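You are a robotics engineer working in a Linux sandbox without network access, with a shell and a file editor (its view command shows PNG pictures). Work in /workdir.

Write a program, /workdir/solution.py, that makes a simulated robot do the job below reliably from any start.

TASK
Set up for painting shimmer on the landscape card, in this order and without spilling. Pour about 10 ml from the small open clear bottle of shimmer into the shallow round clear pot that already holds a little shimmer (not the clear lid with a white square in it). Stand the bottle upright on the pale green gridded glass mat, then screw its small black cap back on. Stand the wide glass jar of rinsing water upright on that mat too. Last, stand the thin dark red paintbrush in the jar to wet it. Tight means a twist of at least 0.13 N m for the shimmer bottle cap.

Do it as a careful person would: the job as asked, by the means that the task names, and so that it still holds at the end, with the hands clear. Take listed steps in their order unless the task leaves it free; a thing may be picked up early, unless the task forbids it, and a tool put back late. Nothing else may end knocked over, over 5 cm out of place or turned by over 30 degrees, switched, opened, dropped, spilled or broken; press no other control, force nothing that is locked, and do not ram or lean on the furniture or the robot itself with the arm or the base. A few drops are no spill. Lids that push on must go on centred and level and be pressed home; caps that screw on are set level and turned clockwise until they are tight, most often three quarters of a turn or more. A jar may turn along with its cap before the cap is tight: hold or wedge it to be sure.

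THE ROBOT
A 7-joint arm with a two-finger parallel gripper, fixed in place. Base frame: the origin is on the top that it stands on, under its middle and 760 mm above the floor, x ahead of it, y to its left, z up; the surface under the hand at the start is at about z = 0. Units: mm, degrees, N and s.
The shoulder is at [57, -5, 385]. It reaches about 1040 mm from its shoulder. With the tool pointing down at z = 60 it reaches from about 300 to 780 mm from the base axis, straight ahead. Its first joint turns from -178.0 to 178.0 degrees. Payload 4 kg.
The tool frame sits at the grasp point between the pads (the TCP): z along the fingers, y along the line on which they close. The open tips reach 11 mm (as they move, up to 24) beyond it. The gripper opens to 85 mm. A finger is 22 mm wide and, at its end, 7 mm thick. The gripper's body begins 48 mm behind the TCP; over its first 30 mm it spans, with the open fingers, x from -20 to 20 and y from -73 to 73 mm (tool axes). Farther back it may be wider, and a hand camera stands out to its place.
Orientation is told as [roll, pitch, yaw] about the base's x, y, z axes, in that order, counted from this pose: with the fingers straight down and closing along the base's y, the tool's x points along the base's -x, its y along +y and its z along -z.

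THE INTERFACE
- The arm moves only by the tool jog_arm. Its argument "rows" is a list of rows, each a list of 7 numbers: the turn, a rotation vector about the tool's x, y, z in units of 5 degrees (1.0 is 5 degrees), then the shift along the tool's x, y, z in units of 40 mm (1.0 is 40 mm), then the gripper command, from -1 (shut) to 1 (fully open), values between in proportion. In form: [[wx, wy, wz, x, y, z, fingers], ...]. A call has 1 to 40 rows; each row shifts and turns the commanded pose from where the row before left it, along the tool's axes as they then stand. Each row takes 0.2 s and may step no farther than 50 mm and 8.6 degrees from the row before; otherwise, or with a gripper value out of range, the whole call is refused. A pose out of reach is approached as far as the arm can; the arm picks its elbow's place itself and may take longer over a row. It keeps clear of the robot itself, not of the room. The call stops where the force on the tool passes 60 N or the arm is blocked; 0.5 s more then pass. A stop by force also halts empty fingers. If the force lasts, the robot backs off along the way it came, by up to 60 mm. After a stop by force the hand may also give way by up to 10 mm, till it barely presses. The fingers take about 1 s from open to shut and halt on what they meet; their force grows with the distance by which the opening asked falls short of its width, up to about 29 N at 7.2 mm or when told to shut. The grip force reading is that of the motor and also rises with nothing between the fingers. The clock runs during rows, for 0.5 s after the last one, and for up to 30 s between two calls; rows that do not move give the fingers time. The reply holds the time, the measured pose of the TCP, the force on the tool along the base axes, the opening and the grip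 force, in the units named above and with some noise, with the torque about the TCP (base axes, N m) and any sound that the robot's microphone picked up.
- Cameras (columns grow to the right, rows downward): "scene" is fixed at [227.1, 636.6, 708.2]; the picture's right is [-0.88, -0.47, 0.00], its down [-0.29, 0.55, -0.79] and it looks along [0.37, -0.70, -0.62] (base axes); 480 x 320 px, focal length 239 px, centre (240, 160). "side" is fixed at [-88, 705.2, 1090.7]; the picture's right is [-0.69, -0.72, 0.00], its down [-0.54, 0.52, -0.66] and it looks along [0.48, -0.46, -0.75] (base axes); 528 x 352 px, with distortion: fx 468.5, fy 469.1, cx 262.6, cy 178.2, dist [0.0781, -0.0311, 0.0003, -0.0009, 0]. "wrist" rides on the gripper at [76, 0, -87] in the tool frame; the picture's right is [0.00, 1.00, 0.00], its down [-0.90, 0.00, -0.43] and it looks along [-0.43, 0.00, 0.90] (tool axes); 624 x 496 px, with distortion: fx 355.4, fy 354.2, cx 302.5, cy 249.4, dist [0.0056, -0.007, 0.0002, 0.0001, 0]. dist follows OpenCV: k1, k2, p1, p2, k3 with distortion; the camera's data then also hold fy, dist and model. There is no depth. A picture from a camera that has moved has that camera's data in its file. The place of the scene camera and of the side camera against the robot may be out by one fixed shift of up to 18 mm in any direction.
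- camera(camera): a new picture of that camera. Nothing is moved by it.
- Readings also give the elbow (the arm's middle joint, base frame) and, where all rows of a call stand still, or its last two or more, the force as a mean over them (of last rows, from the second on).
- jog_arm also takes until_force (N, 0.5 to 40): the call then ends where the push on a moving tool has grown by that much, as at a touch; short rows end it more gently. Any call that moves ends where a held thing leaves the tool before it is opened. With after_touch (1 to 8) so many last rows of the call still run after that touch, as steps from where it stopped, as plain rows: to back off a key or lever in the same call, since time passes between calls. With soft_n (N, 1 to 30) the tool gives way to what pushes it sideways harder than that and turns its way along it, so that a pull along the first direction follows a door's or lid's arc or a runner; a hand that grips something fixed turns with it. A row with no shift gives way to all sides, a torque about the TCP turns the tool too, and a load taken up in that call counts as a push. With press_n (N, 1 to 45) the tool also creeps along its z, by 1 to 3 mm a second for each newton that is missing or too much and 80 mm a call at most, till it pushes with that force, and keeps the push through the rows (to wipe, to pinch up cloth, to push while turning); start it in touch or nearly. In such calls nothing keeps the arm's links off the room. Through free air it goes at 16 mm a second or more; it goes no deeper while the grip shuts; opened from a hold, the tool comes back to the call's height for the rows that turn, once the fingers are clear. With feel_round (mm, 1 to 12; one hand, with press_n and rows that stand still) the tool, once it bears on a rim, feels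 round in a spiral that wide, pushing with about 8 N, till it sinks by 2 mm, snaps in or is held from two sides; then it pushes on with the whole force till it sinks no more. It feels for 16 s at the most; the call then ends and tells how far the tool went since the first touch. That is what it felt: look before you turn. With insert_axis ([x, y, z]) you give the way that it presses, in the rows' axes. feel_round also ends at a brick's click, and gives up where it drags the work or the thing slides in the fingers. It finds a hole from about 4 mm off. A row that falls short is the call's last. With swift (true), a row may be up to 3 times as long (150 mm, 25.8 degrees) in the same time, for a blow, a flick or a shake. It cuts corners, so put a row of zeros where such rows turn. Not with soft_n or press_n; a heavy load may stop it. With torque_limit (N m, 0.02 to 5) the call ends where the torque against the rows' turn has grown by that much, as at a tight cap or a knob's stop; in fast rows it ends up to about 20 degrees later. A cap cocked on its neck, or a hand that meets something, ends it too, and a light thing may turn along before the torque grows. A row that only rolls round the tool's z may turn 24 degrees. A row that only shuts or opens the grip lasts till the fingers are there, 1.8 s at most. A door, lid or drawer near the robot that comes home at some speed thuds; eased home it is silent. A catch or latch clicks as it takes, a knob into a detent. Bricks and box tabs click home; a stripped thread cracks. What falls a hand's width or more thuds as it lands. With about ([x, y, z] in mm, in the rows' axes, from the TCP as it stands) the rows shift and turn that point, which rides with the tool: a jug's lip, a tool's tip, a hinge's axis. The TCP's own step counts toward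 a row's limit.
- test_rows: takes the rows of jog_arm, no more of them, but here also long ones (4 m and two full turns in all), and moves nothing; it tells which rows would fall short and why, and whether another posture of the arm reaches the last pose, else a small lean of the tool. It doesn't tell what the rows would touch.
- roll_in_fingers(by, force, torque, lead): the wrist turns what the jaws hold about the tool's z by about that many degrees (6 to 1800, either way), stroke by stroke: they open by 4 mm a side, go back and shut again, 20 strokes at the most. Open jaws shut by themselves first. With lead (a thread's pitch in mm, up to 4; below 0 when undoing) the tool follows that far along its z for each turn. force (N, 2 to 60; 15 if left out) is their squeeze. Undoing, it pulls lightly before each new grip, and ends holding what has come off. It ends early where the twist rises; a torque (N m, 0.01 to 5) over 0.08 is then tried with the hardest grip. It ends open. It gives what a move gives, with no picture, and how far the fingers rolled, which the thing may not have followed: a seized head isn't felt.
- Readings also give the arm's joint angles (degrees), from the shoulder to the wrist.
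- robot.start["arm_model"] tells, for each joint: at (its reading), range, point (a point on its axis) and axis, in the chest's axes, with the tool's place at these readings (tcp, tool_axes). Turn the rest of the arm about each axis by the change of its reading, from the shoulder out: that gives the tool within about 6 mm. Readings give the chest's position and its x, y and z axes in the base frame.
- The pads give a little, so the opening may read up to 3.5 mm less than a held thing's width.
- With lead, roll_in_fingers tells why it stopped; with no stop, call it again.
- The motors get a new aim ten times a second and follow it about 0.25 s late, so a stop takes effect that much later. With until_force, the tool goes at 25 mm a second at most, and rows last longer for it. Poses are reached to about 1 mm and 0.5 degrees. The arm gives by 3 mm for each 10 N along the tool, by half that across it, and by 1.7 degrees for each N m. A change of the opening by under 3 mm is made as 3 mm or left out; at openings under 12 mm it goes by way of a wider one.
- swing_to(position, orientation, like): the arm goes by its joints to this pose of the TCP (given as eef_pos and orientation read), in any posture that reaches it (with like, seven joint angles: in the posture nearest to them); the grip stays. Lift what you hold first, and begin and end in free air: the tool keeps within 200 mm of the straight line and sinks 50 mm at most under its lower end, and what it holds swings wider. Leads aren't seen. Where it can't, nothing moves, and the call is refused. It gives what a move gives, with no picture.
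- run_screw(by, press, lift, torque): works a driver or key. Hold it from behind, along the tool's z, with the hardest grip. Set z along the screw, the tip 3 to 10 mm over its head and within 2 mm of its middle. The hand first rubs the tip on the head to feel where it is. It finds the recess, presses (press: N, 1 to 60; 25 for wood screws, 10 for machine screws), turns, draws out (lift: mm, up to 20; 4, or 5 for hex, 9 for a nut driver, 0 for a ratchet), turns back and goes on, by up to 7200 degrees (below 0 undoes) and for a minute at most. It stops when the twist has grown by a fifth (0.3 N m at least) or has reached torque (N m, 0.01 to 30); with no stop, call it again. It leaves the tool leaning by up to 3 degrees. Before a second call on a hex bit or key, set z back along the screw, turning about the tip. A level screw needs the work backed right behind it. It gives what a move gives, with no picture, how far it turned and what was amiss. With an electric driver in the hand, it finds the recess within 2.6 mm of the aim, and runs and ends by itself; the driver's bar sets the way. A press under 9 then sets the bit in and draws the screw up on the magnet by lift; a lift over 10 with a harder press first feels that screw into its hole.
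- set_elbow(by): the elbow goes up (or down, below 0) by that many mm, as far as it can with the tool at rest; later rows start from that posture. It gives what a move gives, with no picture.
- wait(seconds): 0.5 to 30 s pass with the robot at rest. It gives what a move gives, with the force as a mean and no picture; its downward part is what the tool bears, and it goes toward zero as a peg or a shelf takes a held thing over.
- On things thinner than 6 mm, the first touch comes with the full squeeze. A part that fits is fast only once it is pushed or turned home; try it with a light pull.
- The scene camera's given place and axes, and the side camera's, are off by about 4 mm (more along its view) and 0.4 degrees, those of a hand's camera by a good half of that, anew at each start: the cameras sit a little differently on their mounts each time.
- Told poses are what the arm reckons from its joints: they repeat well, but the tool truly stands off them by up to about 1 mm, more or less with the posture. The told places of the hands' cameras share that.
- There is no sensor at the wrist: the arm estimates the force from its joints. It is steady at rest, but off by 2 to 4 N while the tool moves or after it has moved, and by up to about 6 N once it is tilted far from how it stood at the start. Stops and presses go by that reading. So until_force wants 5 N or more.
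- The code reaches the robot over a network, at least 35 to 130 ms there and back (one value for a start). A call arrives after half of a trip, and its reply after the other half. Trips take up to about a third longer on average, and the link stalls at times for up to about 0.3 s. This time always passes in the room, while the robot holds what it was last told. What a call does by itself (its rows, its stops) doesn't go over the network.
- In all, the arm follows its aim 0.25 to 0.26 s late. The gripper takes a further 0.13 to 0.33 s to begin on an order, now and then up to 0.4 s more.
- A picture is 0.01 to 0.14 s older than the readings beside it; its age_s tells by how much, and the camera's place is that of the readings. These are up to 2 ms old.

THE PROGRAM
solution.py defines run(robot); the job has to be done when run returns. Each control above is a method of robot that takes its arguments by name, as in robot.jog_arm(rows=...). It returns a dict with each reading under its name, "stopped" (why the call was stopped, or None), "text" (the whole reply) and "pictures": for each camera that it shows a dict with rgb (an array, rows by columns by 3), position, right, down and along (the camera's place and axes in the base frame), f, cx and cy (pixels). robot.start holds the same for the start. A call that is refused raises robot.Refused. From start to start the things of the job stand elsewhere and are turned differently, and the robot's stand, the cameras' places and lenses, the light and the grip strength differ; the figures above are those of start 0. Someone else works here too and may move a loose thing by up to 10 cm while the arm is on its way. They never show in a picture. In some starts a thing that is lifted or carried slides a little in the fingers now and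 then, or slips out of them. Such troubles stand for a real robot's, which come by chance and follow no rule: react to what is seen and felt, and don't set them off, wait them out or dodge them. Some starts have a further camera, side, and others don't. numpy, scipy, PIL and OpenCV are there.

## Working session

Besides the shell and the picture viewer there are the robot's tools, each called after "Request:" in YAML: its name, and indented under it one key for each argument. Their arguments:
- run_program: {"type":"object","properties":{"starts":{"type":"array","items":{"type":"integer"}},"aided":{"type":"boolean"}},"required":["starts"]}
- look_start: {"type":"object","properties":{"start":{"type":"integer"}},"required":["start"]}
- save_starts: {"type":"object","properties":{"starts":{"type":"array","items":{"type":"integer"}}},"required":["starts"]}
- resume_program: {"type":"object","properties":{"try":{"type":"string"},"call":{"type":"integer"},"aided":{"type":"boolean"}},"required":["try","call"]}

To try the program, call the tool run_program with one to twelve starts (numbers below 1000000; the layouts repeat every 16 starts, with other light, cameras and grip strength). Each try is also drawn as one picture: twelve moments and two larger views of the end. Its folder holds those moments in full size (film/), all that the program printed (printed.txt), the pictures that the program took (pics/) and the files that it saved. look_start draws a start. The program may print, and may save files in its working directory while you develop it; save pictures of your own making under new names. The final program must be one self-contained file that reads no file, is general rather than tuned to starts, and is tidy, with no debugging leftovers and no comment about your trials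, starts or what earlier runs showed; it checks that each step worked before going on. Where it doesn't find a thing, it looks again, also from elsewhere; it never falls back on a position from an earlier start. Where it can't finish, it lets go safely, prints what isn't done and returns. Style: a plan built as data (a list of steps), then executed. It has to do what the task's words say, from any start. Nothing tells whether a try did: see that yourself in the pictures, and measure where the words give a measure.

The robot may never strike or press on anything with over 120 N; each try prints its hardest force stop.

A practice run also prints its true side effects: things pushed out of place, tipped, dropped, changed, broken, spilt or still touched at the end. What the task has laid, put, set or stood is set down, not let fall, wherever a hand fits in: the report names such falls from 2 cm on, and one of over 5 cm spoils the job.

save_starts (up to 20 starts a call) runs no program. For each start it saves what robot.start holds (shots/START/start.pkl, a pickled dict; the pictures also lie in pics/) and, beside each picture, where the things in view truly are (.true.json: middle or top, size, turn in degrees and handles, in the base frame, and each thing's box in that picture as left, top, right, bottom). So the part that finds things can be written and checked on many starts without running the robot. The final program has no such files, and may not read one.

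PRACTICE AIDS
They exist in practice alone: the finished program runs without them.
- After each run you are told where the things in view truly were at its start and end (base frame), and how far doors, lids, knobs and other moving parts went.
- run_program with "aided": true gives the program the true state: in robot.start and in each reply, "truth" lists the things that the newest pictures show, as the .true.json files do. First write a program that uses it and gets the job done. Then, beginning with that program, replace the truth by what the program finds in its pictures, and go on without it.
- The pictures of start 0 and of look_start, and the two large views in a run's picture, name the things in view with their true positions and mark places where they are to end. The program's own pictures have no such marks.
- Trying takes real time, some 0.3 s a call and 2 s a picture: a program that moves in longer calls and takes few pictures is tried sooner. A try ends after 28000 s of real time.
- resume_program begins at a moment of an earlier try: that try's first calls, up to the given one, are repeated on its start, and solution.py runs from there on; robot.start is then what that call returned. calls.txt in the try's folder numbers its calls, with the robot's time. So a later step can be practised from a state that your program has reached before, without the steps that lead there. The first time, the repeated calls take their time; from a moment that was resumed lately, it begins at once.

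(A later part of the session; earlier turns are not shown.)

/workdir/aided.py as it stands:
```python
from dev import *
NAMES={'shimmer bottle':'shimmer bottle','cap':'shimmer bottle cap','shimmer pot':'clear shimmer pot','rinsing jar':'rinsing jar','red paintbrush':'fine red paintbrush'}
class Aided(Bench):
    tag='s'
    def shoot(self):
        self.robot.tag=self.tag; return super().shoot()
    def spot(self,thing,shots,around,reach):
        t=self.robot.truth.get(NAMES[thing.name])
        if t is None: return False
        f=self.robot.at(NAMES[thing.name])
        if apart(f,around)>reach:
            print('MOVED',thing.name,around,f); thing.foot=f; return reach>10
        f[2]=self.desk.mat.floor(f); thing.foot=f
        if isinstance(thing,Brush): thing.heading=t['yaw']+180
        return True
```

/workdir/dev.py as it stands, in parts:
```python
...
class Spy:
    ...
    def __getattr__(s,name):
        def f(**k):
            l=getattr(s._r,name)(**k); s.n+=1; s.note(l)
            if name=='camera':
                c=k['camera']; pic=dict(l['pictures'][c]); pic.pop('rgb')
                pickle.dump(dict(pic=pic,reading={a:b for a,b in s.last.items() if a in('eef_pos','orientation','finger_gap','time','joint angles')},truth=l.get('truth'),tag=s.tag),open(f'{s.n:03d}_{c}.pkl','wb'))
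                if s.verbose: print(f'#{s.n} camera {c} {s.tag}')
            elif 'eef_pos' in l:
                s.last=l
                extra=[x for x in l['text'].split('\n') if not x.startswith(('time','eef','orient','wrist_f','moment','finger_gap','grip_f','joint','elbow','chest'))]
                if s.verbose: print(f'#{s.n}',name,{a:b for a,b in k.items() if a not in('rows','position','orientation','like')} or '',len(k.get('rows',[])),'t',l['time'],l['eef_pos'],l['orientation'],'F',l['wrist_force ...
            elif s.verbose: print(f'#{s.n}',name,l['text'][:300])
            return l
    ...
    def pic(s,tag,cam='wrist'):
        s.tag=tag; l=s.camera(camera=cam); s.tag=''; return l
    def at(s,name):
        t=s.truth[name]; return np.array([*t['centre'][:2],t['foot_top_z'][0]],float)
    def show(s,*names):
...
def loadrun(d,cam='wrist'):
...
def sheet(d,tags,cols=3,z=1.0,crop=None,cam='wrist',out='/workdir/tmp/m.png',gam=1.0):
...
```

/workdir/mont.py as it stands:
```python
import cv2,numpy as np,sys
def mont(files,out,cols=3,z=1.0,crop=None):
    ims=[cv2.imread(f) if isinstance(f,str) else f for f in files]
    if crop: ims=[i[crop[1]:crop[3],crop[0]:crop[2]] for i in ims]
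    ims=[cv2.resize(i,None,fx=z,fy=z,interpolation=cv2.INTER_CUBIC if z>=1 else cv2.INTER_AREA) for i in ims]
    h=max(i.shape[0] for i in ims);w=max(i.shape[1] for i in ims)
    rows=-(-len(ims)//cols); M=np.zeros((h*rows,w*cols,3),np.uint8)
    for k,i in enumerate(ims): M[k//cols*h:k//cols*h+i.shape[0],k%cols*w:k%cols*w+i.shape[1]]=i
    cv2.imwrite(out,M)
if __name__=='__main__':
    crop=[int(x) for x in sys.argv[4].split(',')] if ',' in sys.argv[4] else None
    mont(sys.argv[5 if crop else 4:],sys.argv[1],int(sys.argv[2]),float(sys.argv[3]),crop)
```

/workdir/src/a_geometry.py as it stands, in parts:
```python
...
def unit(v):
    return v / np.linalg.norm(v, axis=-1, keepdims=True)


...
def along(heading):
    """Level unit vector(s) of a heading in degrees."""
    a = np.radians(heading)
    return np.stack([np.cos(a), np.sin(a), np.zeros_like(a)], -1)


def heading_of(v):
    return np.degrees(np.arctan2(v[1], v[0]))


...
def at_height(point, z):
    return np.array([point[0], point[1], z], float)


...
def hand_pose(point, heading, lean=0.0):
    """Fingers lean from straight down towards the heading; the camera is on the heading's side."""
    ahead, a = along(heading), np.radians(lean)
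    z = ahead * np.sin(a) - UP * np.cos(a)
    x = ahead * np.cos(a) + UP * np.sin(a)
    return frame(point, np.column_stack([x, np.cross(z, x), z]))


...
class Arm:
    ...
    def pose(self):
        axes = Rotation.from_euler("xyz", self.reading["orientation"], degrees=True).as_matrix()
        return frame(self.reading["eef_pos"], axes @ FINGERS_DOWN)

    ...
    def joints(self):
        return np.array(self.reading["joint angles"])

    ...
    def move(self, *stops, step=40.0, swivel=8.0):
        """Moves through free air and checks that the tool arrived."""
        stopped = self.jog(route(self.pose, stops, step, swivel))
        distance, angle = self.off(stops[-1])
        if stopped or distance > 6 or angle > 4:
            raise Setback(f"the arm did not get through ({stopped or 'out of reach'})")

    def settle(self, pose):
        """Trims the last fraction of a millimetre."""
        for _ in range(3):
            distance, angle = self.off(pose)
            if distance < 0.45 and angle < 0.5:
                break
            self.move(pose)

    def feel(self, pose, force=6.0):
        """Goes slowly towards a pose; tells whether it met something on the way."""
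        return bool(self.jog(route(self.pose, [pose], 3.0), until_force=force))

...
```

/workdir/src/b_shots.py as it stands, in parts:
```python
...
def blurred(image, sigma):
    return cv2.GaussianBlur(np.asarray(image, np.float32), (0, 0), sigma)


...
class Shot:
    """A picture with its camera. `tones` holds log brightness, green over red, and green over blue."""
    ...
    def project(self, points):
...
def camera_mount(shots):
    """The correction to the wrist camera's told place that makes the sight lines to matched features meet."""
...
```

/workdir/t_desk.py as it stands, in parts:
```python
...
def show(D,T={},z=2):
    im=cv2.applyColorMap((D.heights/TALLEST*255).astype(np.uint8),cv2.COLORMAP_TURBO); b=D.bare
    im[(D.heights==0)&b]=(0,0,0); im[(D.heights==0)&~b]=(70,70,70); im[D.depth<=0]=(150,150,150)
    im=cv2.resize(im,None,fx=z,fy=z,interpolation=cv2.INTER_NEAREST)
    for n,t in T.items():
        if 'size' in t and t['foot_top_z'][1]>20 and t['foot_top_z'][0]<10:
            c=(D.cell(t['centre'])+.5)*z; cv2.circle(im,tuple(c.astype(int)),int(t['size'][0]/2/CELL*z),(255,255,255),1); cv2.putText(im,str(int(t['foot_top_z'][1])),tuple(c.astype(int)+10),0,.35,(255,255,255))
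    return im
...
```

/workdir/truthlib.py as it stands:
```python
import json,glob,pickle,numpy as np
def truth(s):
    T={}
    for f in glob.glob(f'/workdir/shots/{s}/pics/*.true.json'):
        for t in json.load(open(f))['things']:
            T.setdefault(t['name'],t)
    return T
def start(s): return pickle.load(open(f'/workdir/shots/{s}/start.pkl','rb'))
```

Request:
run_program:
  starts: [3]
  aided: true

```text
start 3: the program ran to its end; ended at 171 s after 97 calls; force stops 0; side effects: shimmer bottle/cap is still touched; picture: runs/009_start3/film.png
truly, at the start (base frame, mm): shimmer bottle middle [489.0, 568.0, 37.0], turned 20.0 degrees; clear shimmer pot middle [508.0, 458.0, 15.0], turned 103.0 degrees; glass craft mat middle [383.0, 340.0, 3.0], turned 0.0 degrees; rinsing jar middle [306.0, 740.0, 37.0], turned 71.0 degrees; fine red paintbrush middle [292.0, 410.0, 7.0], turned -85.0 degrees; sealed leaf stamp pack middle [160.0, 758.0, 390.0], turned 0.0 degrees; ochre pastel lid middle [123.0, 401.0, 12.0], turned 86.0 degrees; peach pastel lid middle [117.0, 492.0, 12.0], turned 103.0 degrees; ochre pastel pan middle [123.0, 401.0, 7.0], turned 86.0 degrees; peach pastel pan middle [117.0, 492.0, 7.0], turned 103.0 degrees; blue paintbrush middle [130.0, 573.0, 9.0], turned 0.0 degrees; white brush tray middle [130.0, 595.0, 7.0], turned 0.0 degrees; yellow paintbrush middle [130.0, 610.0, 8.0], turned 0.0 degrees; empty cellophane sleeve middle [51.0, 292.0, 1.0], its own corners [[26.0, 219.0, 0.0], [108.0, 239.0, 1.0], [76.0, 365.0, 2.0], [-6.0, 345.0, 2.0]], 100% lying open
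truly, at the end (base frame, mm): shimmer bottle middle [421.0, 471.0, 42.0], turned 23.0 degrees; clear shimmer pot middle [508.0, 458.0, 15.0], turned 103.0 degrees; glass craft mat middle [383.0, 340.0, 3.0], turned 0.0 degrees; rinsing jar middle [306.0, 740.0, 37.0], turned 71.0 degrees; fine red paintbrush middle [292.0, 410.0, 7.0], turned -85.0 degrees; shimmer bottle cap middle [420.0, 472.0, 107.0], turned 0.0 degrees; white mixing cup middle [415.0, 575.0, 20.0], turned 0.0 degrees; landscape card middle [438.0, 348.0, 7.0], turned -46.0 degrees; clear pot lid middle [633.0, 485.0, 5.0], turned -134.0 degrees; small glaze swatch middle [636.0, 484.0, 3.0], turned 28.0 degrees; with love foam sticker middle [420.0, 695.0, 1.0], turned 3.0 degrees; cloud stencil pack middle [624.0, 322.0, 4.0], turned 9.0 degrees; get well foam sticker middle [420.0, 725.0, 1.0], turned 3.0 degrees; sticker backing sheet middle [420.0, 725.0, 0.0], turned 3.0 degrees; small bead dish middle [530.0, 715.0, 12.0], turned 0.0 degrees; red rubber stamp strip middle [644.0, 327.0, 2.0], turned -9.0 degrees
rce: [-0.75, 1.91, -1.58]
#77 camera wrist b2
#78 jog_arm  14 t 132.7 [371.2, 474.9, 173.6] [-0.1, -25.3, -2.4] F [-0.3, 2.0, -0.6] M [-0.31, 0.09, -0.3] gap 85.1 0.0 q [108, 71, 80, 93, 120, -56, -25]
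#79 camera wrist b2
#80 jog_arm  15 t 136.4 [426.3, 424.9, 174.1] [-0.1, -25.5, 96.8] F [0.4, 0.3, 0.6] M [-0.3, 0.11, -0.18] gap 85.1 0.0 q [34, 42, -4, 98, 142, -31, 91]
#81 camera wrist b2
   TRUTH shimmer bottle ([421.0, 471.0, 42.0], 23.0, 0, [5.0, 79.0], {})
#82 jog_arm  6 t 139.1 [302.6, 411.0, 279.9] [-0.1, -25.5, 96.7] F [-0.7, 1.2, -1.0] M [-0.22, -0.09, -0.03] gap 85.1 0.0 q [46, 21, -2, 112, 145, -34, 76]
#83 swing_to  0 t 146.2 [321.1, 268.5, 251.0] [-0.1, -5.3, -115.1] F [1.3, 0.9, 0.6] M [-0.27, 0.29, -0.23] gap 84.9 0.1 q [11, 34, -53, 107, 32, 60, -13]
#84 jog_arm  8 t 148.4 [497.0, 73.8, 171.6] [0.1, -5.2, -115.5] F [-0.3, 0.7, -1.1] M [-0.48, 0.01, -0.04] gap 85.1 0.0 q [-16, 47, -46, 101, 44, 56, 14]
#85 camera wrist c
#86 jog_arm  15 t 152.2 [506.0, 78.1, 171.4] [0.1, -5.3, -15.0] F [1.1, 0.5, -0.1] M [-0.33, 0.15, -0.14] gap 84.9 0.1 q [-27, 55, -65, 107, 65, 59, 98]
#87 camera wrist c
#88 jog_arm  23 t 158.2 [500.5, 80.2, 111.0] [0.2, -0.3, -169.8] F [0.8, 0.6, 1.1] M [-0.47, 0.02, -0.1] gap 85.1 0.2 q [-9, 48, -29, 105, 37, 37, -33]
#89 camera wrist c
#90 jog_arm  1 t 159.7 [500.1, 80.1, 110.8] [0.3, -0.3, -169.8] F [0.2, 0.3, 0.6] M [-0.43, -0.04, -0.13] gap 49.9 0.1 q [-9, 48, -29, 105, 37, 37, -33] mean force: [0.17, 0.28, 0.69]
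#91 jog_arm  2 t 160.7 [500.5, 81.0, 50.5] [-0.1, 0.1, -169.8] F [1.3, 1.1, -1.2] M [-0.43, 0.19, -0.24] gap 49.9 0.0 q [-5, 54, -23, 106, 41, 29, -36]
#92 jog_arm {'until_force': 10} 5 t 162.3 [499.7, 78.7, 26.3] [0.0, 0.1, -169.8] F [-2.2, -0.1, 1.6] M [-0.04, -0.18, 0.0] gap 49.9 0.0 q [-4, 57, -20, 106, 42, 25, -37]
#93 jog_arm  1 t 163.7 [499.7, 78.7, 26.5] [0.0, 0.1, -169.8] F [-2.2, -0.2, 1.4] M [-0.03, -0.19, -0.01] gap 25.5 37.6 q [-4, 57, -20, 106, 42, 25, -37] mean force: [-2.12, -0.19, 1.58]
#94 camera wrist ch
#95 jog_arm  4 t 165.2 [499.9, 79.0, 46.7] [-0.1, 0.2, -169.8] F [0.1, 0.7, -0.2] M [-0.32, 0.05, -0.05] gap 25.5 37.9 q [-5, 55, -23, 106, 43, 28, -37]
#96 jog_arm  27 t 171.2 [419.9, 471.3, 126.2] [0.0, 0.1, -169.8] F [-1.0, 0.8, -0.3] M [-0.25, -0.24, -0.19] gap 25.5 37.7 q [39, 58, -27, 72, 28, 56, -61]
#97 camera wrist ch
   TRUTH shimmer bottle ([421.0, 471.0, 42.0], 23.0, 0, [5.0, 79.0], {})
   TRUTH shimmer bottle cap ([420.0, 471.0, 107.0], 0.0, 0, [100.0, 114.0], {})
```

```bash
cd /workdir; cut -c1-200 runs/009_start3/printed.txt | grep -v camera | sed -n 12,70p; python -c "
from dev import *
L=loadrun('runs/009_start3'); print([(x['n'],x['tag']) for x in L])
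sheet('runs/009_start3',['bh','p62','p70a','p72a','p72b','p74a','p74b','p76a','p76b','p78a','p78b','p80a','p80b','bh2','ch'],cols=5,z=0.75,crop=(70,60,550,480))
"
```

```text
#19 jog_arm  8 t 40.6 [635.1, 359.0, 364.5] [0.2, -15.2, 2.0] F [0.1, 0.7, 0.8] M [-0.3, 0.1, -0.13] gap 85.1 0.0 q [57, 52, 61, 51, 139, -80, -12]
#21 jog_arm  8 t 42.9 [568.4, 179.4, 365.3] [0.3, -15.4, -42.9] F [-0.8, -0.6, -0.4] M [-0.05, -0.16, -0.23] gap 85.1 0.1 q [66, 46, 78, 79, 144, -76, -36]
#23 jog_arm  8 t 45.3 [394.3, 100.0, 365.3] [-0.2, -15.3, -88.0] F [0.5, 0.3, 0.0] M [-0.41, 0.18, -0.24] gap 85.1 0.1 q [84, 46, 102, 104, 149, -83, -65]
survey 44.106783628463745
#25 jog_arm  15 t 50.9 [442.5, 556.9, 168.1] [-0.1, -25.4, 14.4] F [-0.4, 0.4, -0.4] M [-0.23, 0.18, -0.32] gap 85.1 0.1 q [92, 65, 61, 77, 131, -46, -18]
#27 jog_arm  15 t 54.8 [509.1, 523.9, 169.3] [0.0, -25.3, 114.7] F [0.5, -0.5, -1.9] M [-0.01, 0.23, -0.03] gap 85.1 0.0 q [44, 61, 12, 57, 140, -63, 96]
#29 jog_arm  9 t 58.8 [262.9, 398.6, 280.2] [-0.1, -25.3, 114.7] F [-0.8, 2.1, -0.9] M [-0.35, -0.01, -0.05] gap 85.1 0.1 q [54, 21, 10, 113, 140, -44, 98]
#30 swing_to  0 t 66.7 [169.2, 439.4, 340.8] [0.3, 45.2, -46.7] F [-0.6, 1.7, -0.9] M [-0.37, -0.04, 0.18] gap 85.1 0.0 q [94, 36, 70, 114, 106, -91, -42]
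#31 jog_arm  13 t 70.0 [530.6, 521.7, 93.8] [-0.2, 45.1, -47.4] F [-0.8, 1.6, -0.8] M [-0.19, 0.08, -0.08] gap 85.1 0.0 q [38, 88, 49, 24, 88, -96, -64]
#33 jog_arm  1 t 71.5 [530.1, 521.0, 92.3] [-0.5, 44.9, -47.7] F [-0.3, 0.9, -1.1] M [-0.23, 0.06, -0.02] gap 65.1 0.0 q [38, 88, 49, 25, 88, -96, -64] mean force: [-0.32, 0.71, -1.1]
#34 jog_arm  2 t 72.5 [501.1, 555.7, 48.4] [0.2, 45.1, -46.8] F [1.0, 1.9, -1.8] M [-0.35, 0.5, 0.21] gap 65.1 0.2 q [42, 92, 48, 25, 87, -91, -63]
#35 jog_arm {'until_force': 10} 5 t 74.0 [488.9, 568.2, 32.2] [0.2, 45.1, -46.8] F [-0.2, 2.0, -0.8] M [-0.41, 0.13, 0.13] gap 65.1 0.0 q [43, 93, 48, 25, 86, -89, -63]
#36 jog_arm  1 t 75.6 [489.7, 567.8, 32.9] [0.1, 44.8, -47.0] F [-0.6, 1.7, -2.1] M [-0.22, 0.2, 0.04] gap 36.3 37.6 q [43, 93, 48, 25, 86, -89, -64] mean force: [-0.18, 1.8, -1.22]
#38 jog_arm  7 t 77.8 [489.1, 568.3, 68.6] [0.1, 44.7, -46.9] F [0.4, 2.1, -0.4] M [-0.4, 0.27, 0.11] gap 36.3 37.5 q [45, 89, 48, 29, 87, -91, -63]
#39 jog_arm  9 t 80.2 [519.4, 446.2, 67.3] [0.3, 45.0, -44.3] F [-0.6, 1.4, -2.4] M [-0.29, 0.17, 0.05] gap 36.3 37.7 q [40, 86, 52, 43, 89, -99, -46]
#41 jog_arm  17 t 84.2 [541.9, 424.9, 52.4] [-0.2, -17.3, -44.4] F [-1.7, -0.4, -1.0] M [-0.25, -0.11, -0.12] gap 36.3 37.7 q [75, 88, 80, 60, 112, -75, -64]
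#43 jog_arm  4 t 85.7 [541.5, 425.6, 53.2] [0.2, -21.1, -44.2] F [-0.4, 0.0, -0.6] M [-0.22, -0.02, -0.25] gap 36.3 37.9 q [77, 89, 82, 60, 114, -74, -66]
   TRUTH shimmer bottle ([539.0, 428.0, 55.0], 36.0, 66, [18.0, 92.0], {})
#45 jog_arm  3 t 87.0 [541.8, 424.0, 51.2] [-0.3, -23.3, -44.1] F [0.8, 0.6, 0.5] M [-0.23, 0.21, -0.31] gap 36.3 37.5 q [78, 90, 83, 59, 115, -74, -67]
   TRUTH shimmer bottle ([539.0, 427.0, 53.0], 37.0, 68, [17.0, 89.0], {})
#47 jog_arm  2 t 88.1 [542.7, 424.4, 51.7] [0.2, -25.1, -44.3] F [-0.1, -0.5, 0.1] M [-0.09, 0.06, -0.27] gap 36.3 37.8 q [78, 91, 84, 59, 116, -74, -69]
   TRUTH shimmer bottle ([540.0, 427.0, 54.0], 38.0, 70, [18.0, 89.0], {})
#49 jog_arm  3 t 89.4 [542.6, 425.0, 51.3] [0.0, -27.2, -44.2] F [-0.8, 1.1, 0.3] M [-0.25, -0.03, -0.28] gap 36.3 37.7 q [79, 92, 84, 58, 117, -74, -70]
   TRUTH shimmer bottle ([540.0, 428.0, 53.0], 38.0, 72, [18.0, 87.0], {})
#51 wait {'seconds': 3} 0 t 93.1 [542.8, 425.0, 52.0] [0.0, -27.1, -44.2] F [-0.3, 1.1, 0.1] M [-0.3, 0.04, -0.3] gap 36.3 38.0 q [79, 92, 84, 58, 117, -74, -70] mean force: [-0.26, 1.18, 0.16]
#53 jog_arm  3 t 94.5 [541.6, 423.8, 51.4] [0.1, -29.4, -44.8] F [0.3, 2.1, 0.0] M [-0.33, 0.14, -0.42] gap 36.3 37.8 q [80, 93, 85, 57, 118, -74, -72]
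   TRUTH shimmer bottle ([539.0, 427.0, 53.0], 39.0, 74, [20.0, 86.0], {})
#55 wait {'seconds': 3} 0 t 98.2 [541.7, 423.8, 51.4] [0.1, -29.4, -44.8] F [0.3, 2.0, 0.0] M [-0.32, 0.15, -0.42] gap 36.3 37.9 q [80, 93, 85, 57, 118, -74, -72] mean force: [0.24, 2.17, -0.02]
#57 jog_arm  2 t 99.3 [542.4, 424.3, 53.2] [0.1, -31.4, -44.2] F [-1.0, 1.0, 0.0] M [-0.21, -0.05, -0.39] gap 36.3 38.4 q [81, 94, 86, 57, 119, -74, -73]
   TRUTH shimmer bottle ([539.0, 427.0, 55.0], 40.0, 76, [22.0, 87.0], {})
#59 wait {'seconds': 3} 0 t 103.0 [542.3, 424.4, 53.2] [0.1, -31.4, -44.3] F [-0.8, 0.9, -0.2] M [-0.21, -0.03, -0.39] gap 36.3 37.3 q [81, 94, 86, 57, 119, -74, -73] mean force: [-0.9, 0.97, -0.02]
#61 jog_arm  2 t 104.1 [542.8, 424.3, 52.7] [0.1, -33.0, -44.2] F [-0.1, 0.3, 0.5] M [-0.05, 0.1, -0.31] gap 36.3 37.3 q [81, 94, 87, 56, 120, -74, -75]
   TRUTH shimmer bottle ([540.0, 427.0, 54.0], 41.0, 78, [22.0, 85.0], {})
#63 wait {'seconds': 3} 0 t 107.8 [543.0, 424.0, 52.8] [0.1, -32.9, -44.2] F [-0.3, 0.3, 0.5] M [-0.05, 0.06, -0.31] gap 36.3 38.4 q [81, 94, 87, 56, 120, -74, -75] mean force: [-0.14, 0.36, 0.58]
#65 jog_arm  3 t 109.2 [542.5, 423.3, 52.5] [0.1, -35.4, -44.2] F [-1.7, -0.1, -1.8] M [-0.18, -0.03, -0.23] gap 36.3 37.8 q [82, 96, 88, 56, 121, -74, -76]
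   TRUTH shimmer bottle ([540.0, 426.0, 54.0], 42.0, 80, [24.0, 84.0], {})
#67 wait {'seconds': 3} 0 t 112.9 [542.3, 423.7, 52.6] [0.1, -35.4, -44.2] F [-1.8, 0.4, -1.2] M [-0.21, 0.01, -0.24] gap 36.3 37.8 q [82, 96, 88, 56, 121, -74, -76] mean force: [-1.75, 0.27, -1.28]
#69 jog_arm  22 t 117.9 [519.3, 448.2, 68.7] [0.0, 44.8, -44.7] F [0.5, 2.2, -1.7] M [-0.29, 0.2, 0.08] gap 36.3 37.9 q [40, 86, 51, 43, 90, -99, -46]
#71 jog_arm  4 t 119.4 [519.3, 447.1, 88.1] [0.0, 44.6, -44.7] F [-0.7, 1.9, -2.1] M [-0.26, 0.16, 0.12] gap 36.3 38.0 q [40, 84, 51, 44, 91, -100, -46]
#72 jog_arm  9 t 121.8 [419.9, 471.8, 58.1] [-0.3, 45.2, -44.6] F [0.2, 2.1, -0.9] M [-0.48, -0.03, 0.37] gap 36.3 37.4 q [54, 81, 51, 68, 89, -95, -34]
#73 jog_arm {'until_force': 6.0} 9 t 124.6 [420.8, 472.2, 37.7] [0.2, 45.0, -44.1] F [-0.1, 0.7, -2.7] M [-0.12, 0.34, 0.21] gap 36.3 38.0 q [53, 83, 50, 67, 88, -94, -34] stopped in row 9: the force 
#74 jog_arm  1 t 126.0 [420.7, 471.0, 37.9] [0.2, 44.9, -44.1] F [-0.5, 0.3, -2.2] M [-0.09, 0.14, 0.03] gap 69.9 0.0 q [53, 83, 50, 67, 88, -94, -33] mean force: [-0.35, 0.56, -2.18]
#75 jog_arm  6 t 127.8 [463.9, 429.4, 98.7] [0.2, 44.9, -44.1] F [-0.5, 1.8, -1.6] M [-0.34, 0.24, 0.04] gap 69.9 0.0 q [48, 78, 52, 65, 93, -99, -34]
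#76 jog_arm  1 t 129.1 [463.8, 429.4, 98.5] [0.2, 44.9, -44.1] F [-0.8, 1.9, -1.6] M [-0.35, 0.22, 0.03] gap 84.9 0.1 q [48, 78, 52, 65, 93, -99, -34] mean force: [-0.75, 1.91, -1.58]
#78 jog_arm  14 t 132.7 [371.2, 474.9, 173.6] [-0.1, -25.3, -2.4] F [-0.3, 2.0, -0.6] M [-0.31, 0.09, -0.3] gap 85.1 0.0 q [108, 71, 80, 93, 120, -56, -25]
#80 jog_arm  15 t 136.4 [426.3, 424.9, 174.1] [-0.1, -25.5, 96.8] F [0.4, 0.3, 0.6] M [-0.3, 0.11, -0.18] gap 85.1 0.0 q [34, 42, -4, 98, 142, -31, 91]
   TRUTH shimmer bottle ([421.0, 471.0, 42.0], 23.0, 0, [5.0, 79.0], {})
#82 jog_arm  6 t 139.1 [302.6, 411.0, 279.9] [-0.1, -25.5, 96.7] F [-0.7, 1.2, -1.0] M [-0.22, -0.09, -0.03] gap 85.1 0.0 q [46, 21, -2, 112, 145, -34, 76]
#83 swing_to  0 t 146.2 [321.1, 268.5, 251.0] [-0.1, -5.3, -115.1] F [1.3, 0.9, 0.6] M [-0.27, 0.29, -0.23] gap 84.9 0.1 q [11, 34, -53, 107, 32, 60, -13]
#84 jog_arm  8 t 148.4 [497.0, 73.8, 171.6] [0.1, -5.2, -115.5] F [-0.3, 0.7, -1.1] M [-0.48, 0.01, -0.04] gap 85.1 0.0 q [-16, 47, -46, 101, 44, 56, 14]
#86 jog_arm  15 t 152.2 [506.0, 78.1, 171.4] [0.1, -5.3, -15.0] F [1.1, 0.5, -0.1] M [-0.33, 0.15, -0.14] gap 84.9 0.1 q [-27, 55, -65, 107, 65, 59, 98]
#88 jog_arm  23 t 158.2 [500.5, 80.2, 111.0] [0.2, -0.3, -169.8] F [0.8, 0.6, 1.1] M [-0.47, 0.02, -0.1] gap 85.1 0.2 q [-9, 48, -29, 105, 37, 37, -33]
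#90 jog_arm  1 t 159.7 [500.1, 80.1, 110.8] [0.3, -0.3, -169.8] F [0.2, 0.3, 0.6] M [-0.43, -0.04, -0.13] gap 49.9 0.1 q [-9, 48, -29, 105, 37, 37, -33] mean force: [0.17, 0.28, 0.69]
#91 jog_arm  2 t 160.7 [500.5, 81.0, 50.5] [-0.1, 0.1, -169.8] F [1.3, 1.1, -1.2] M [-0.43, 0.19, -0.24] gap 49.9 0.0 q [-5, 54, -23, 106, 41, 29, -36]
#92 jog_arm {'until_force': 10} 5 t 162.3 [499.7, 78.7, 26.3] [0.0, 0.1, -169.8] F [-2.2, -0.1, 1.6] M [-0.04, -0.18, 0.0] gap 49.9 0.0 q [-4, 57, -20, 106, 42, 25, -37]
#93 jog_arm  1 t 163.7 [499.7, 78.7, 26.5] [0.0, 0.1, -169.8] F [-2.2, -0.2, 1.4] M [-0.03, -0.19, -0.01] gap 25.5 37.6 q [-4, 57, -20, 106, 42, 25, -37] mean force: [-2.12, -0.19, 1.58]
#95 jog_arm  4 t 165.2 [499.9, 79.0, 46.7] [-0.1, 0.2, -169.8] F [0.1, 0.7, -0.2] M [-0.32, 0.05, -0.05] gap 25.5 37.9 q [-5, 55, -23, 106, 43, 28, -37]
#96 jog_arm  27 t 171.2 [419.9, 471.3, 126.2] [0.0, 0.1, -169.8] F [-1.0, 0.8, -0.3] M [-0.25, -0.24, -0.19] gap 25.5 37.7 q [39, 58, -27, 72, 28, 56, -61]
   TRUTH shimmer bottle ([421.0, 471.0, 42.0], 23.0, 0, [5.0, 79.0], {})
[(2, 's'), (6, 's'), (8, 's'), (10, 's'), (12, 's'), (14, 's'), (18, 's'), (20, 's'), (22, 's'), (24, 's'), (26, 'b'), (28, 'b'), (32, 'b'), (37, 'bh'), (40, 'bh'), (42, 'p62'), (44, 'p66a'), (46, 'p68a'), (48, 'p70a'), (50, 'p72a'), (52, 'p72b'), (54, 'p74a'), (56, 'p74b'), (58, 'p76a'), (60, 'p76b'), (62, 'p78a'), (64, 'p78b'), (66, 'p80a'), (68, 'p80b'), (70, 'bh2'), (77, 'b2'), (79, 'b2'), (81, 'b2'), (85, 'c'), (87, 'c'), (89, 'c'), (94, 'ch'), (97, 'ch')]
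```

View /workdir/tmp/m.png

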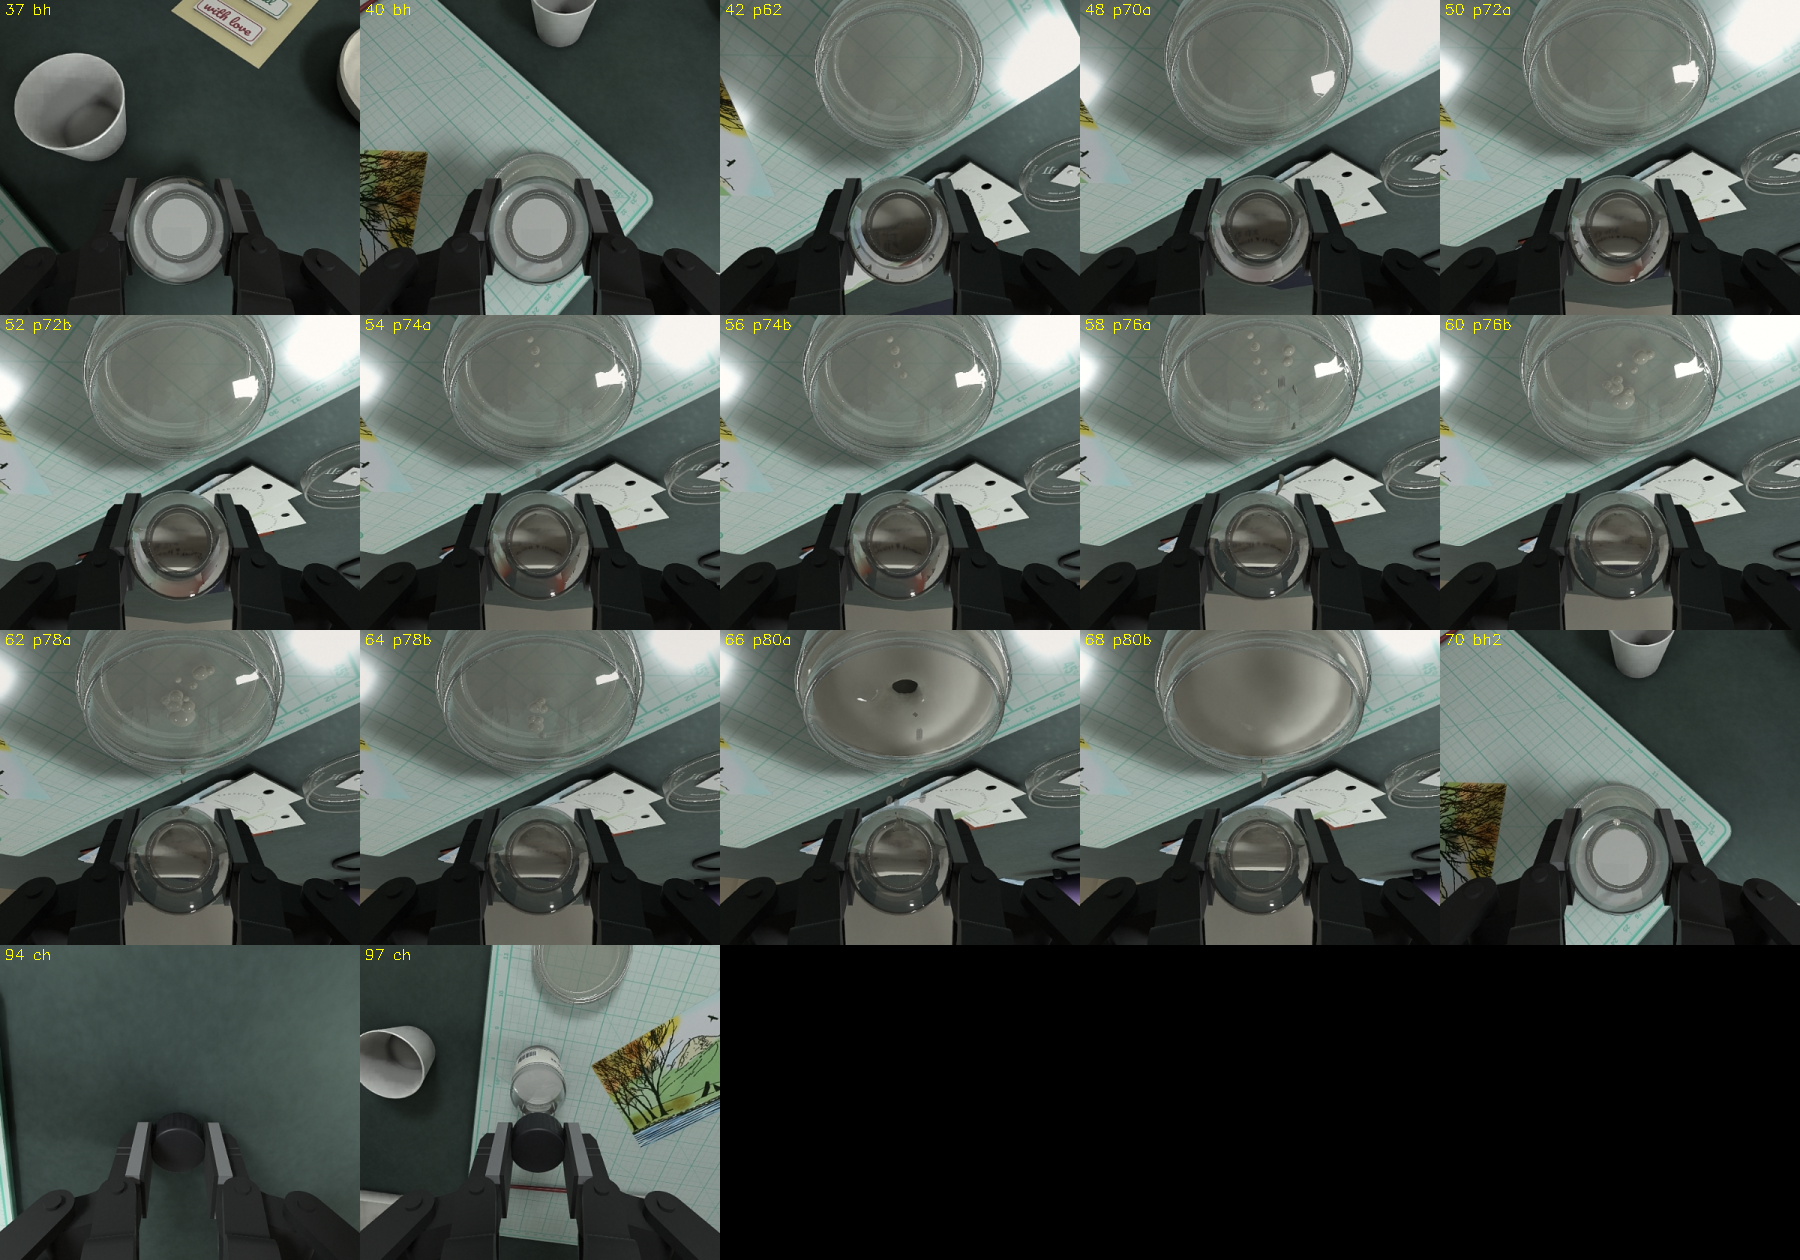

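```bash
cd /workdir; cat > t_lev.py <<'E'
from dev import *
from mont import mont
def load(d):
    L=loadrun(d); S=[Shot(x['pic'],x['pose'],x['reading']['finger_gap']) for x in L]
    M=camera_mount([s for s,x in zip(S,L) if x['tag']=='s'] or S[:10])
    T={}
    for s,x in zip(S,L):
        s.camera=s.told@M; s.tag=x['tag']; s.n=x['n']; T={**T,**x['T']}; s.T=T; s.reading=x['reading']
    return S
def foot(s,n):
    t=s.T[n]; return np.array([*t['centre'][:2],t['foot_top_z'][0]],float)
def crop(s,c,half=45,px=450,rings=(),chan=None,gam=.8):
    w=unit(c-s.eye); rt=unit(np.cross(w,UP)); dn=np.cross(w,rt)
    a,b=np.meshgrid(np.linspace(-half,half,px),np.linspace(-half,half,px)); P=c+a[...,None]*rt+b[...,None]*dn
    pix=s.project(P).astype(np.float32)
    if chan is None: im=(255*(cv2.remap(s.rgb,pix,None,cv2.INTER_CUBIC)/255.)**gam).astype(np.uint8)[...,::-1].copy()
    else: im=cv2.applyColorMap(np.clip((cv2.remap(blurred(s.tones[...,1],.7),pix,None,cv2.INTER_CUBIC)+.08)/.3*255,0,255).astype(np.uint8),cv2.COLORMAP_TURBO)
    for f,r,z,col in rings:
        Q=f+z*UP+r*along(np.arange(0,360,12.)); d=Q-s.eye; Q=s.eye+d*(((c-s.eye)@w)/(d@w))[:,None]-c
        for q in Q: cv2.circle(im,(int((q@rt/half+1)/2*(px-1)+.5),int((q@dn/half+1)/2*(px-1)+.5)),1,col,-1)
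    cv2.putText(im,f'{s.n} {s.tag}',(4,14),0,.5,(0,255,255)); return im
if __name__=='__main__':
    S=load(sys.argv[1]); ims=[]; ns=[int(x) for x in sys.argv[2].split(',')]
    for ch in (None,1):
      for s in S:
        if s.n in ns:
            f=foot(s,'shimmer bottle'); ims.append(crop(s,f+37*UP,42,300 if len(ns)>4 else 440,[(f,18,0,(0,0,255)),(f,17,44 if f[2]<3 else 34,(255,0,0)),(f,9.2,74,(0,255,0))] if ch else [],ch))
    mont(ims,'tmp/m.png',len(ns))
E
python t_lev.py runs/009_start3 26,28,32,77,79,81
```

```text
(no output)
```

View /workdir/tmp/m.png

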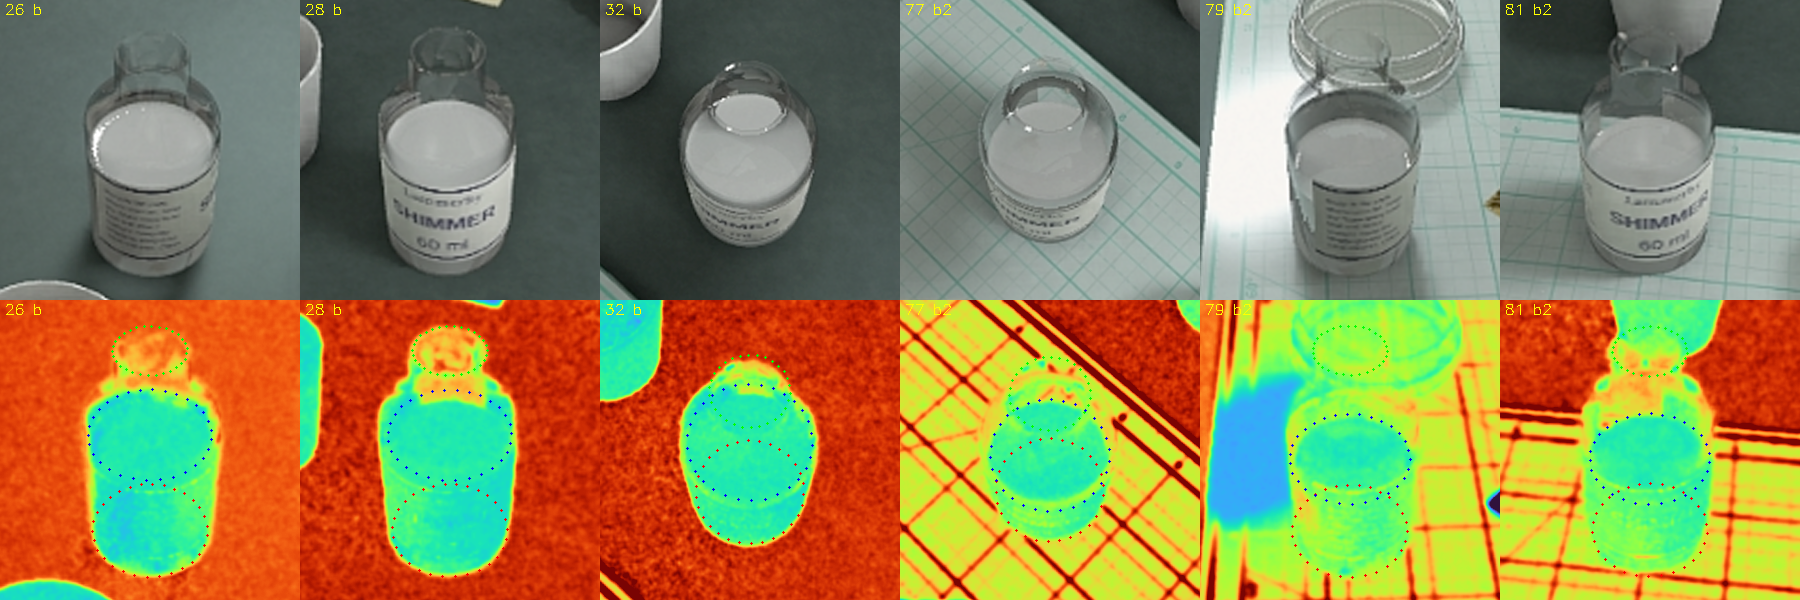

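```bash
cd /workdir; tail -5 runs/009_start3/calls.txt; cat > solution.py <<'E'
import sys
sys.path.insert(0,'/workdir')
from aided import *
from truthlib import start
def run(robot):
    robot.start.setdefault('arm_model',start(3)['arm_model'])
    r=Spy(robot); a=Arm(r); a.opening=0
    r.pic('x'); r.show('shimmer bottle','shimmer bottle cap')
    b=r.at('shimmer bottle')
    h=heading_of(a.pose[:3,0]); q7=a.joints[6]
    P=lambda z,dh=0:hand_pose(at_height(b,z),h+dh)
    a.move(P(126,20)); print('dq7',a.joints[6]-q7); s=np.sign(a.joints[6]-q7)
    dh=(s*165-q7)/s
    a.move(P(126,dh/2),P(126,dh)); h+=dh
    a.move(P(110)); a.settle(P(110)); r.pic('y')
    a.feel(P(85),6); r.pic('touch'); r.show('shimmer bottle','shimmer bottle cap')
    row=lambda deg:[0,0,deg/5,0,0,0,-1]
    a.reading=r.jog_arm(rows=[row(0)]*5,press_n=12)
    for k in range(10):
        a.reading=r.jog_arm(rows=[row(4)]*8,press_n=20,torque_limit=0.2)
        r.pic(f't{k}'); r.show('shimmer bottle','shimmer bottle cap')
        if a.reading['stopped']: break
E
```

```text
93 163.7 s jog_arm
94 163.8 s camera
95 165.2 s jog_arm
96 171.2 s jog_arm
97 171.3 s camera
```

Request:
resume_program:
  try: "009_start3"
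  call: 96
  aided: true

```text
start 3: the program ran to its end; ended at 192 s after 17 calls; force stops 0; side effects: shimmer bottle/cap is still touched; picture: runs/010_start3/film.png
truly, at the start (base frame, mm): shimmer bottle middle [489.0, 568.0, 37.0], turned 20.0 degrees; clear shimmer pot middle [508.0, 458.0, 15.0], turned 103.0 degrees; glass craft mat middle [383.0, 340.0, 3.0], turned 0.0 degrees; rinsing jar middle [306.0, 740.0, 37.0], turned 71.0 degrees; fine red paintbrush middle [292.0, 410.0, 7.0], turned -85.0 degrees; sealed leaf stamp pack middle [160.0, 758.0, 390.0], turned 0.0 degrees; ochre pastel lid middle [123.0, 401.0, 12.0], turned 86.0 degrees; peach pastel lid middle [117.0, 492.0, 12.0], turned 103.0 degrees; ochre pastel pan middle [123.0, 401.0, 7.0], turned 86.0 degrees; peach pastel pan middle [117.0, 492.0, 7.0], turned 103.0 degrees; blue paintbrush middle [130.0, 573.0, 9.0], turned 0.0 degrees; white brush tray middle [130.0, 595.0, 7.0], turned 0.0 degrees; yellow paintbrush middle [130.0, 610.0, 8.0], turned 0.0 degrees; empty cellophane sleeve middle [51.0, 292.0, 1.0], its own corners [[26.0, 219.0, 0.0], [108.0, 239.0, 1.0], [76.0, 365.0, 2.0], [-6.0, 345.0, 2.0]], 100% lying open
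truly, at the end (base frame, mm): shimmer bottle middle [423.0, 474.0, 42.0], turned 23.0 degrees; clear shimmer pot middle [508.0, 458.0, 15.0], turned 103.0 degrees; glass craft mat middle [383.0, 340.0, 3.0], turned 0.0 degrees; rinsing jar middle [306.0, 740.0, 37.0], turned 71.0 degrees; fine red paintbrush middle [292.0, 410.0, 7.0], turned -85.0 degrees; shimmer bottle cap middle [423.0, 474.0, 78.0], turned 147.0 degrees; white mixing cup middle [415.0, 575.0, 20.0], turned 0.0 degrees; landscape card middle [438.0, 348.0, 7.0], turned -46.0 degrees; clear pot lid middle [633.0, 485.0, 5.0], turned -134.0 degrees; small glaze swatch middle [636.0, 484.0, 3.0], turned 28.0 degrees; with love foam sticker middle [420.0, 695.0, 1.0], turned 3.0 degrees; cloud stencil pack middle [624.0, 322.0, 4.0], turned 9.0 degrees; get well foam sticker middle [420.0, 725.0, 1.0], turned 3.0 degrees; sticker backing sheet middle [420.0, 725.0, 0.0], turned 3.0 degrees; small bead dish middle [530.0, 715.0, 12.0], turned 0.0 degrees; red rubber stamp strip middle [644.0, 327.0, 2.0], turned -9.0 degrees
1, 66, 75, 146]
#4 jog_arm  1 t 179.3 [421.3, 470.9, 110.5] [-0.4, -0.2, 55.9] F [0.2, 0.3, 1.3] M [-0.2, 0.25, 0.07] gap 25.5 37.6 q [26, 74, -66, 72, 67, 74, 145]
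#5 jog_arm  1 t 180.1 [420.3, 471.1, 110.1] [0.2, 0.0, 55.9] F [0.2, 2.5, -0.1] M [-0.46, 0.26, 0.1] gap 25.5 38.2 q [26, 75, -67, 72, 67, 74, 145]
#6 jog_arm  1 t 180.9 [421.2, 470.9, 109.3] [0.2, 0.0, 56.4] F [0.3, 0.1, 0.0] M [-0.14, 0.24, 0.04] gap 25.5 38.0 q [26, 75, -67, 71, 67, 74, 146]
#7 jog_arm  1 t 181.7 [421.3, 471.0, 109.8] [0.2, 0.0, 55.9] F [0.2, -0.7, 1.1] M [-0.05, 0.22, 0.05] gap 25.5 37.9 q [26, 75, -67, 71, 67, 74, 145]
#8 camera wrist y
#9 jog_arm {'until_force': 6} 9 t 184.0 [421.9, 471.4, 97.6] [-0.3, 0.0, 55.9] F [1.8, -0.2, -0.3] M [-0.11, 0.56, 0.01] gap 25.5 37.9 q [26, 75, -66, 72, 68, 73, 145] stopped in row 8: the force on the tool changed by as much as was asked; the commanded pose now lies on the row's line, as far along as the tool got
#10 camera wrist touch
   TRUTH shimmer bottle ([422.0, 471.0, 42.0], 23.0, 0, [5.0, 79.0], {})
   TRUTH shimmer bottle cap ([422.0, 471.0, 78.0], -134.0, 0, [71.0, 85.0], {})
#11 jog_arm {'press_n': 12} 5 t 185.7 [421.9, 471.7, 97.4] [-0.3, -0.1, 55.9] F [1.5, 0.1, 11.9] M [-0.63, 0.64, 0.04] gap 25.5 37.5 q [26, 75, -65, 71, 68, 72, 145] mean force: [1.49, -0.65, 10.14]
#12 jog_arm {'press_n': 20, 'torque_limit': 0.2} 8 t 187.8 [423.1, 473.2, 97.2] [-0.2, -0.5, 24.0] F [-0.7, -3.5, 21.1] M [-0.77, 0.39, -0.14] gap 25.5 38.0 q [28, 73, -60, 71, 63, 69, 115]
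#13 camera wrist t0
   TRUTH shimmer bottle ([423.0, 473.0, 42.0], 23.0, 1, [5.0, 79.0], {})
   TRUTH shimmer bottle cap ([423.0, 473.0, 78.0], -166.0, 0, [71.0, 85.0], {})
#14 jog_arm {'press_n': 20, 'torque_limit': 0.2} 8 t 190.5 [423.4, 473.5, 96.9] [0.0, -0.5, -8.0] F [-2.0, -2.4, 18.5] M [-0.31, 0.07, -0.19] gap 25.5 37.3 q [29, 71, -55, 71, 58, 66, 85]
#15 camera wrist t1
   TRUTH shimmer bottle ([423.0, 473.0, 42.0], 22.0, 0, [5.0, 79.0], {})
   TRUTH shimmer bottle cap ([423.0, 474.0, 77.0], 162.0, 0, [70.0, 85.0], {})
#16 jog_arm {'press_n': 20, 'torque_limit': 0.2} 8 t 192.2 [423.3, 473.5, 97.1] [0.4, -0.4, -23.2] F [-0.8, 1.2, 0.4] M [-0.4, -0.01, -0.02] gap 25.5 37.6 q [30, 69, -52, 72, 56, 64, 71] stopped in row 5: the torque grew by the amount asked; the commanded pose is now the measured one
#17 camera wrist t2
   TRUTH shimmer bottle ([423.0, 474.0, 42.0], 23.0, 0, [5.0, 79.0], {})
   TRUTH shimmer bottle cap ([423.0, 474.0, 78.0], 147.0, 1, [70.0, 85.0], {})
```

```bash
cd /workdir; cat > solution.py <<'E'
import sys
sys.path.insert(0,'/workdir')
from aided import *
from truthlib import start
def run(robot):
    robot.start.setdefault('arm_model',start(3)['arm_model'])
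    r=Spy(robot,False); a=Arm(r); a.opening=0
    r.pic('x')
    b=r.at('shimmer bottle')
    h=heading_of(a.pose[:3,0]); q7=a.joints[6]
    P=lambda z,dh=0:hand_pose(at_height(b,z),h+dh)
    dh=250
    a.move(P(126,dh/2),P(126,dh)); h+=dh
    row=lambda deg:[0,0,deg/5,0,0,0,-1]
    def log(tag,pic=True):
        R=a.reading; s=''
        if pic:
            r.pic(tag); B=r.truth['shimmer bottle']; C=r.truth['shimmer bottle cap']; s=(B['centre'][:2],B['yaw'],B['tilt'],'cap',C['yaw'],C['foot_top_z'])
        print(tag,R['eef_pos'],R['orientation'],R['wrist_force'],'Mz',R['moment'][2],round(a.joints[6]),s,(R['stopped'] or '')[:40],[l for l in R['text'].split('\n') if 'sound' in l or 'hear' in l])
    for k in range(5):
        a.reading=r.jog_arm(rows=[row(4)]*6); log(f'air{k}',False)
    a.move(P(126))
    a.move(P(110)); a.settle(P(110))
    a.feel(P(85),6); log('touch')
    a.reading=r.jog_arm(rows=[row(0)]*5,press_n=30); log('press')
    for k in range(14):
        a.reading=r.jog_arm(rows=[row(4)]*6,press_n=30); log(f't{k}')
        if a.reading['stopped']: break
    print(a.reading['text'])
E
```

```text
(no output)
```

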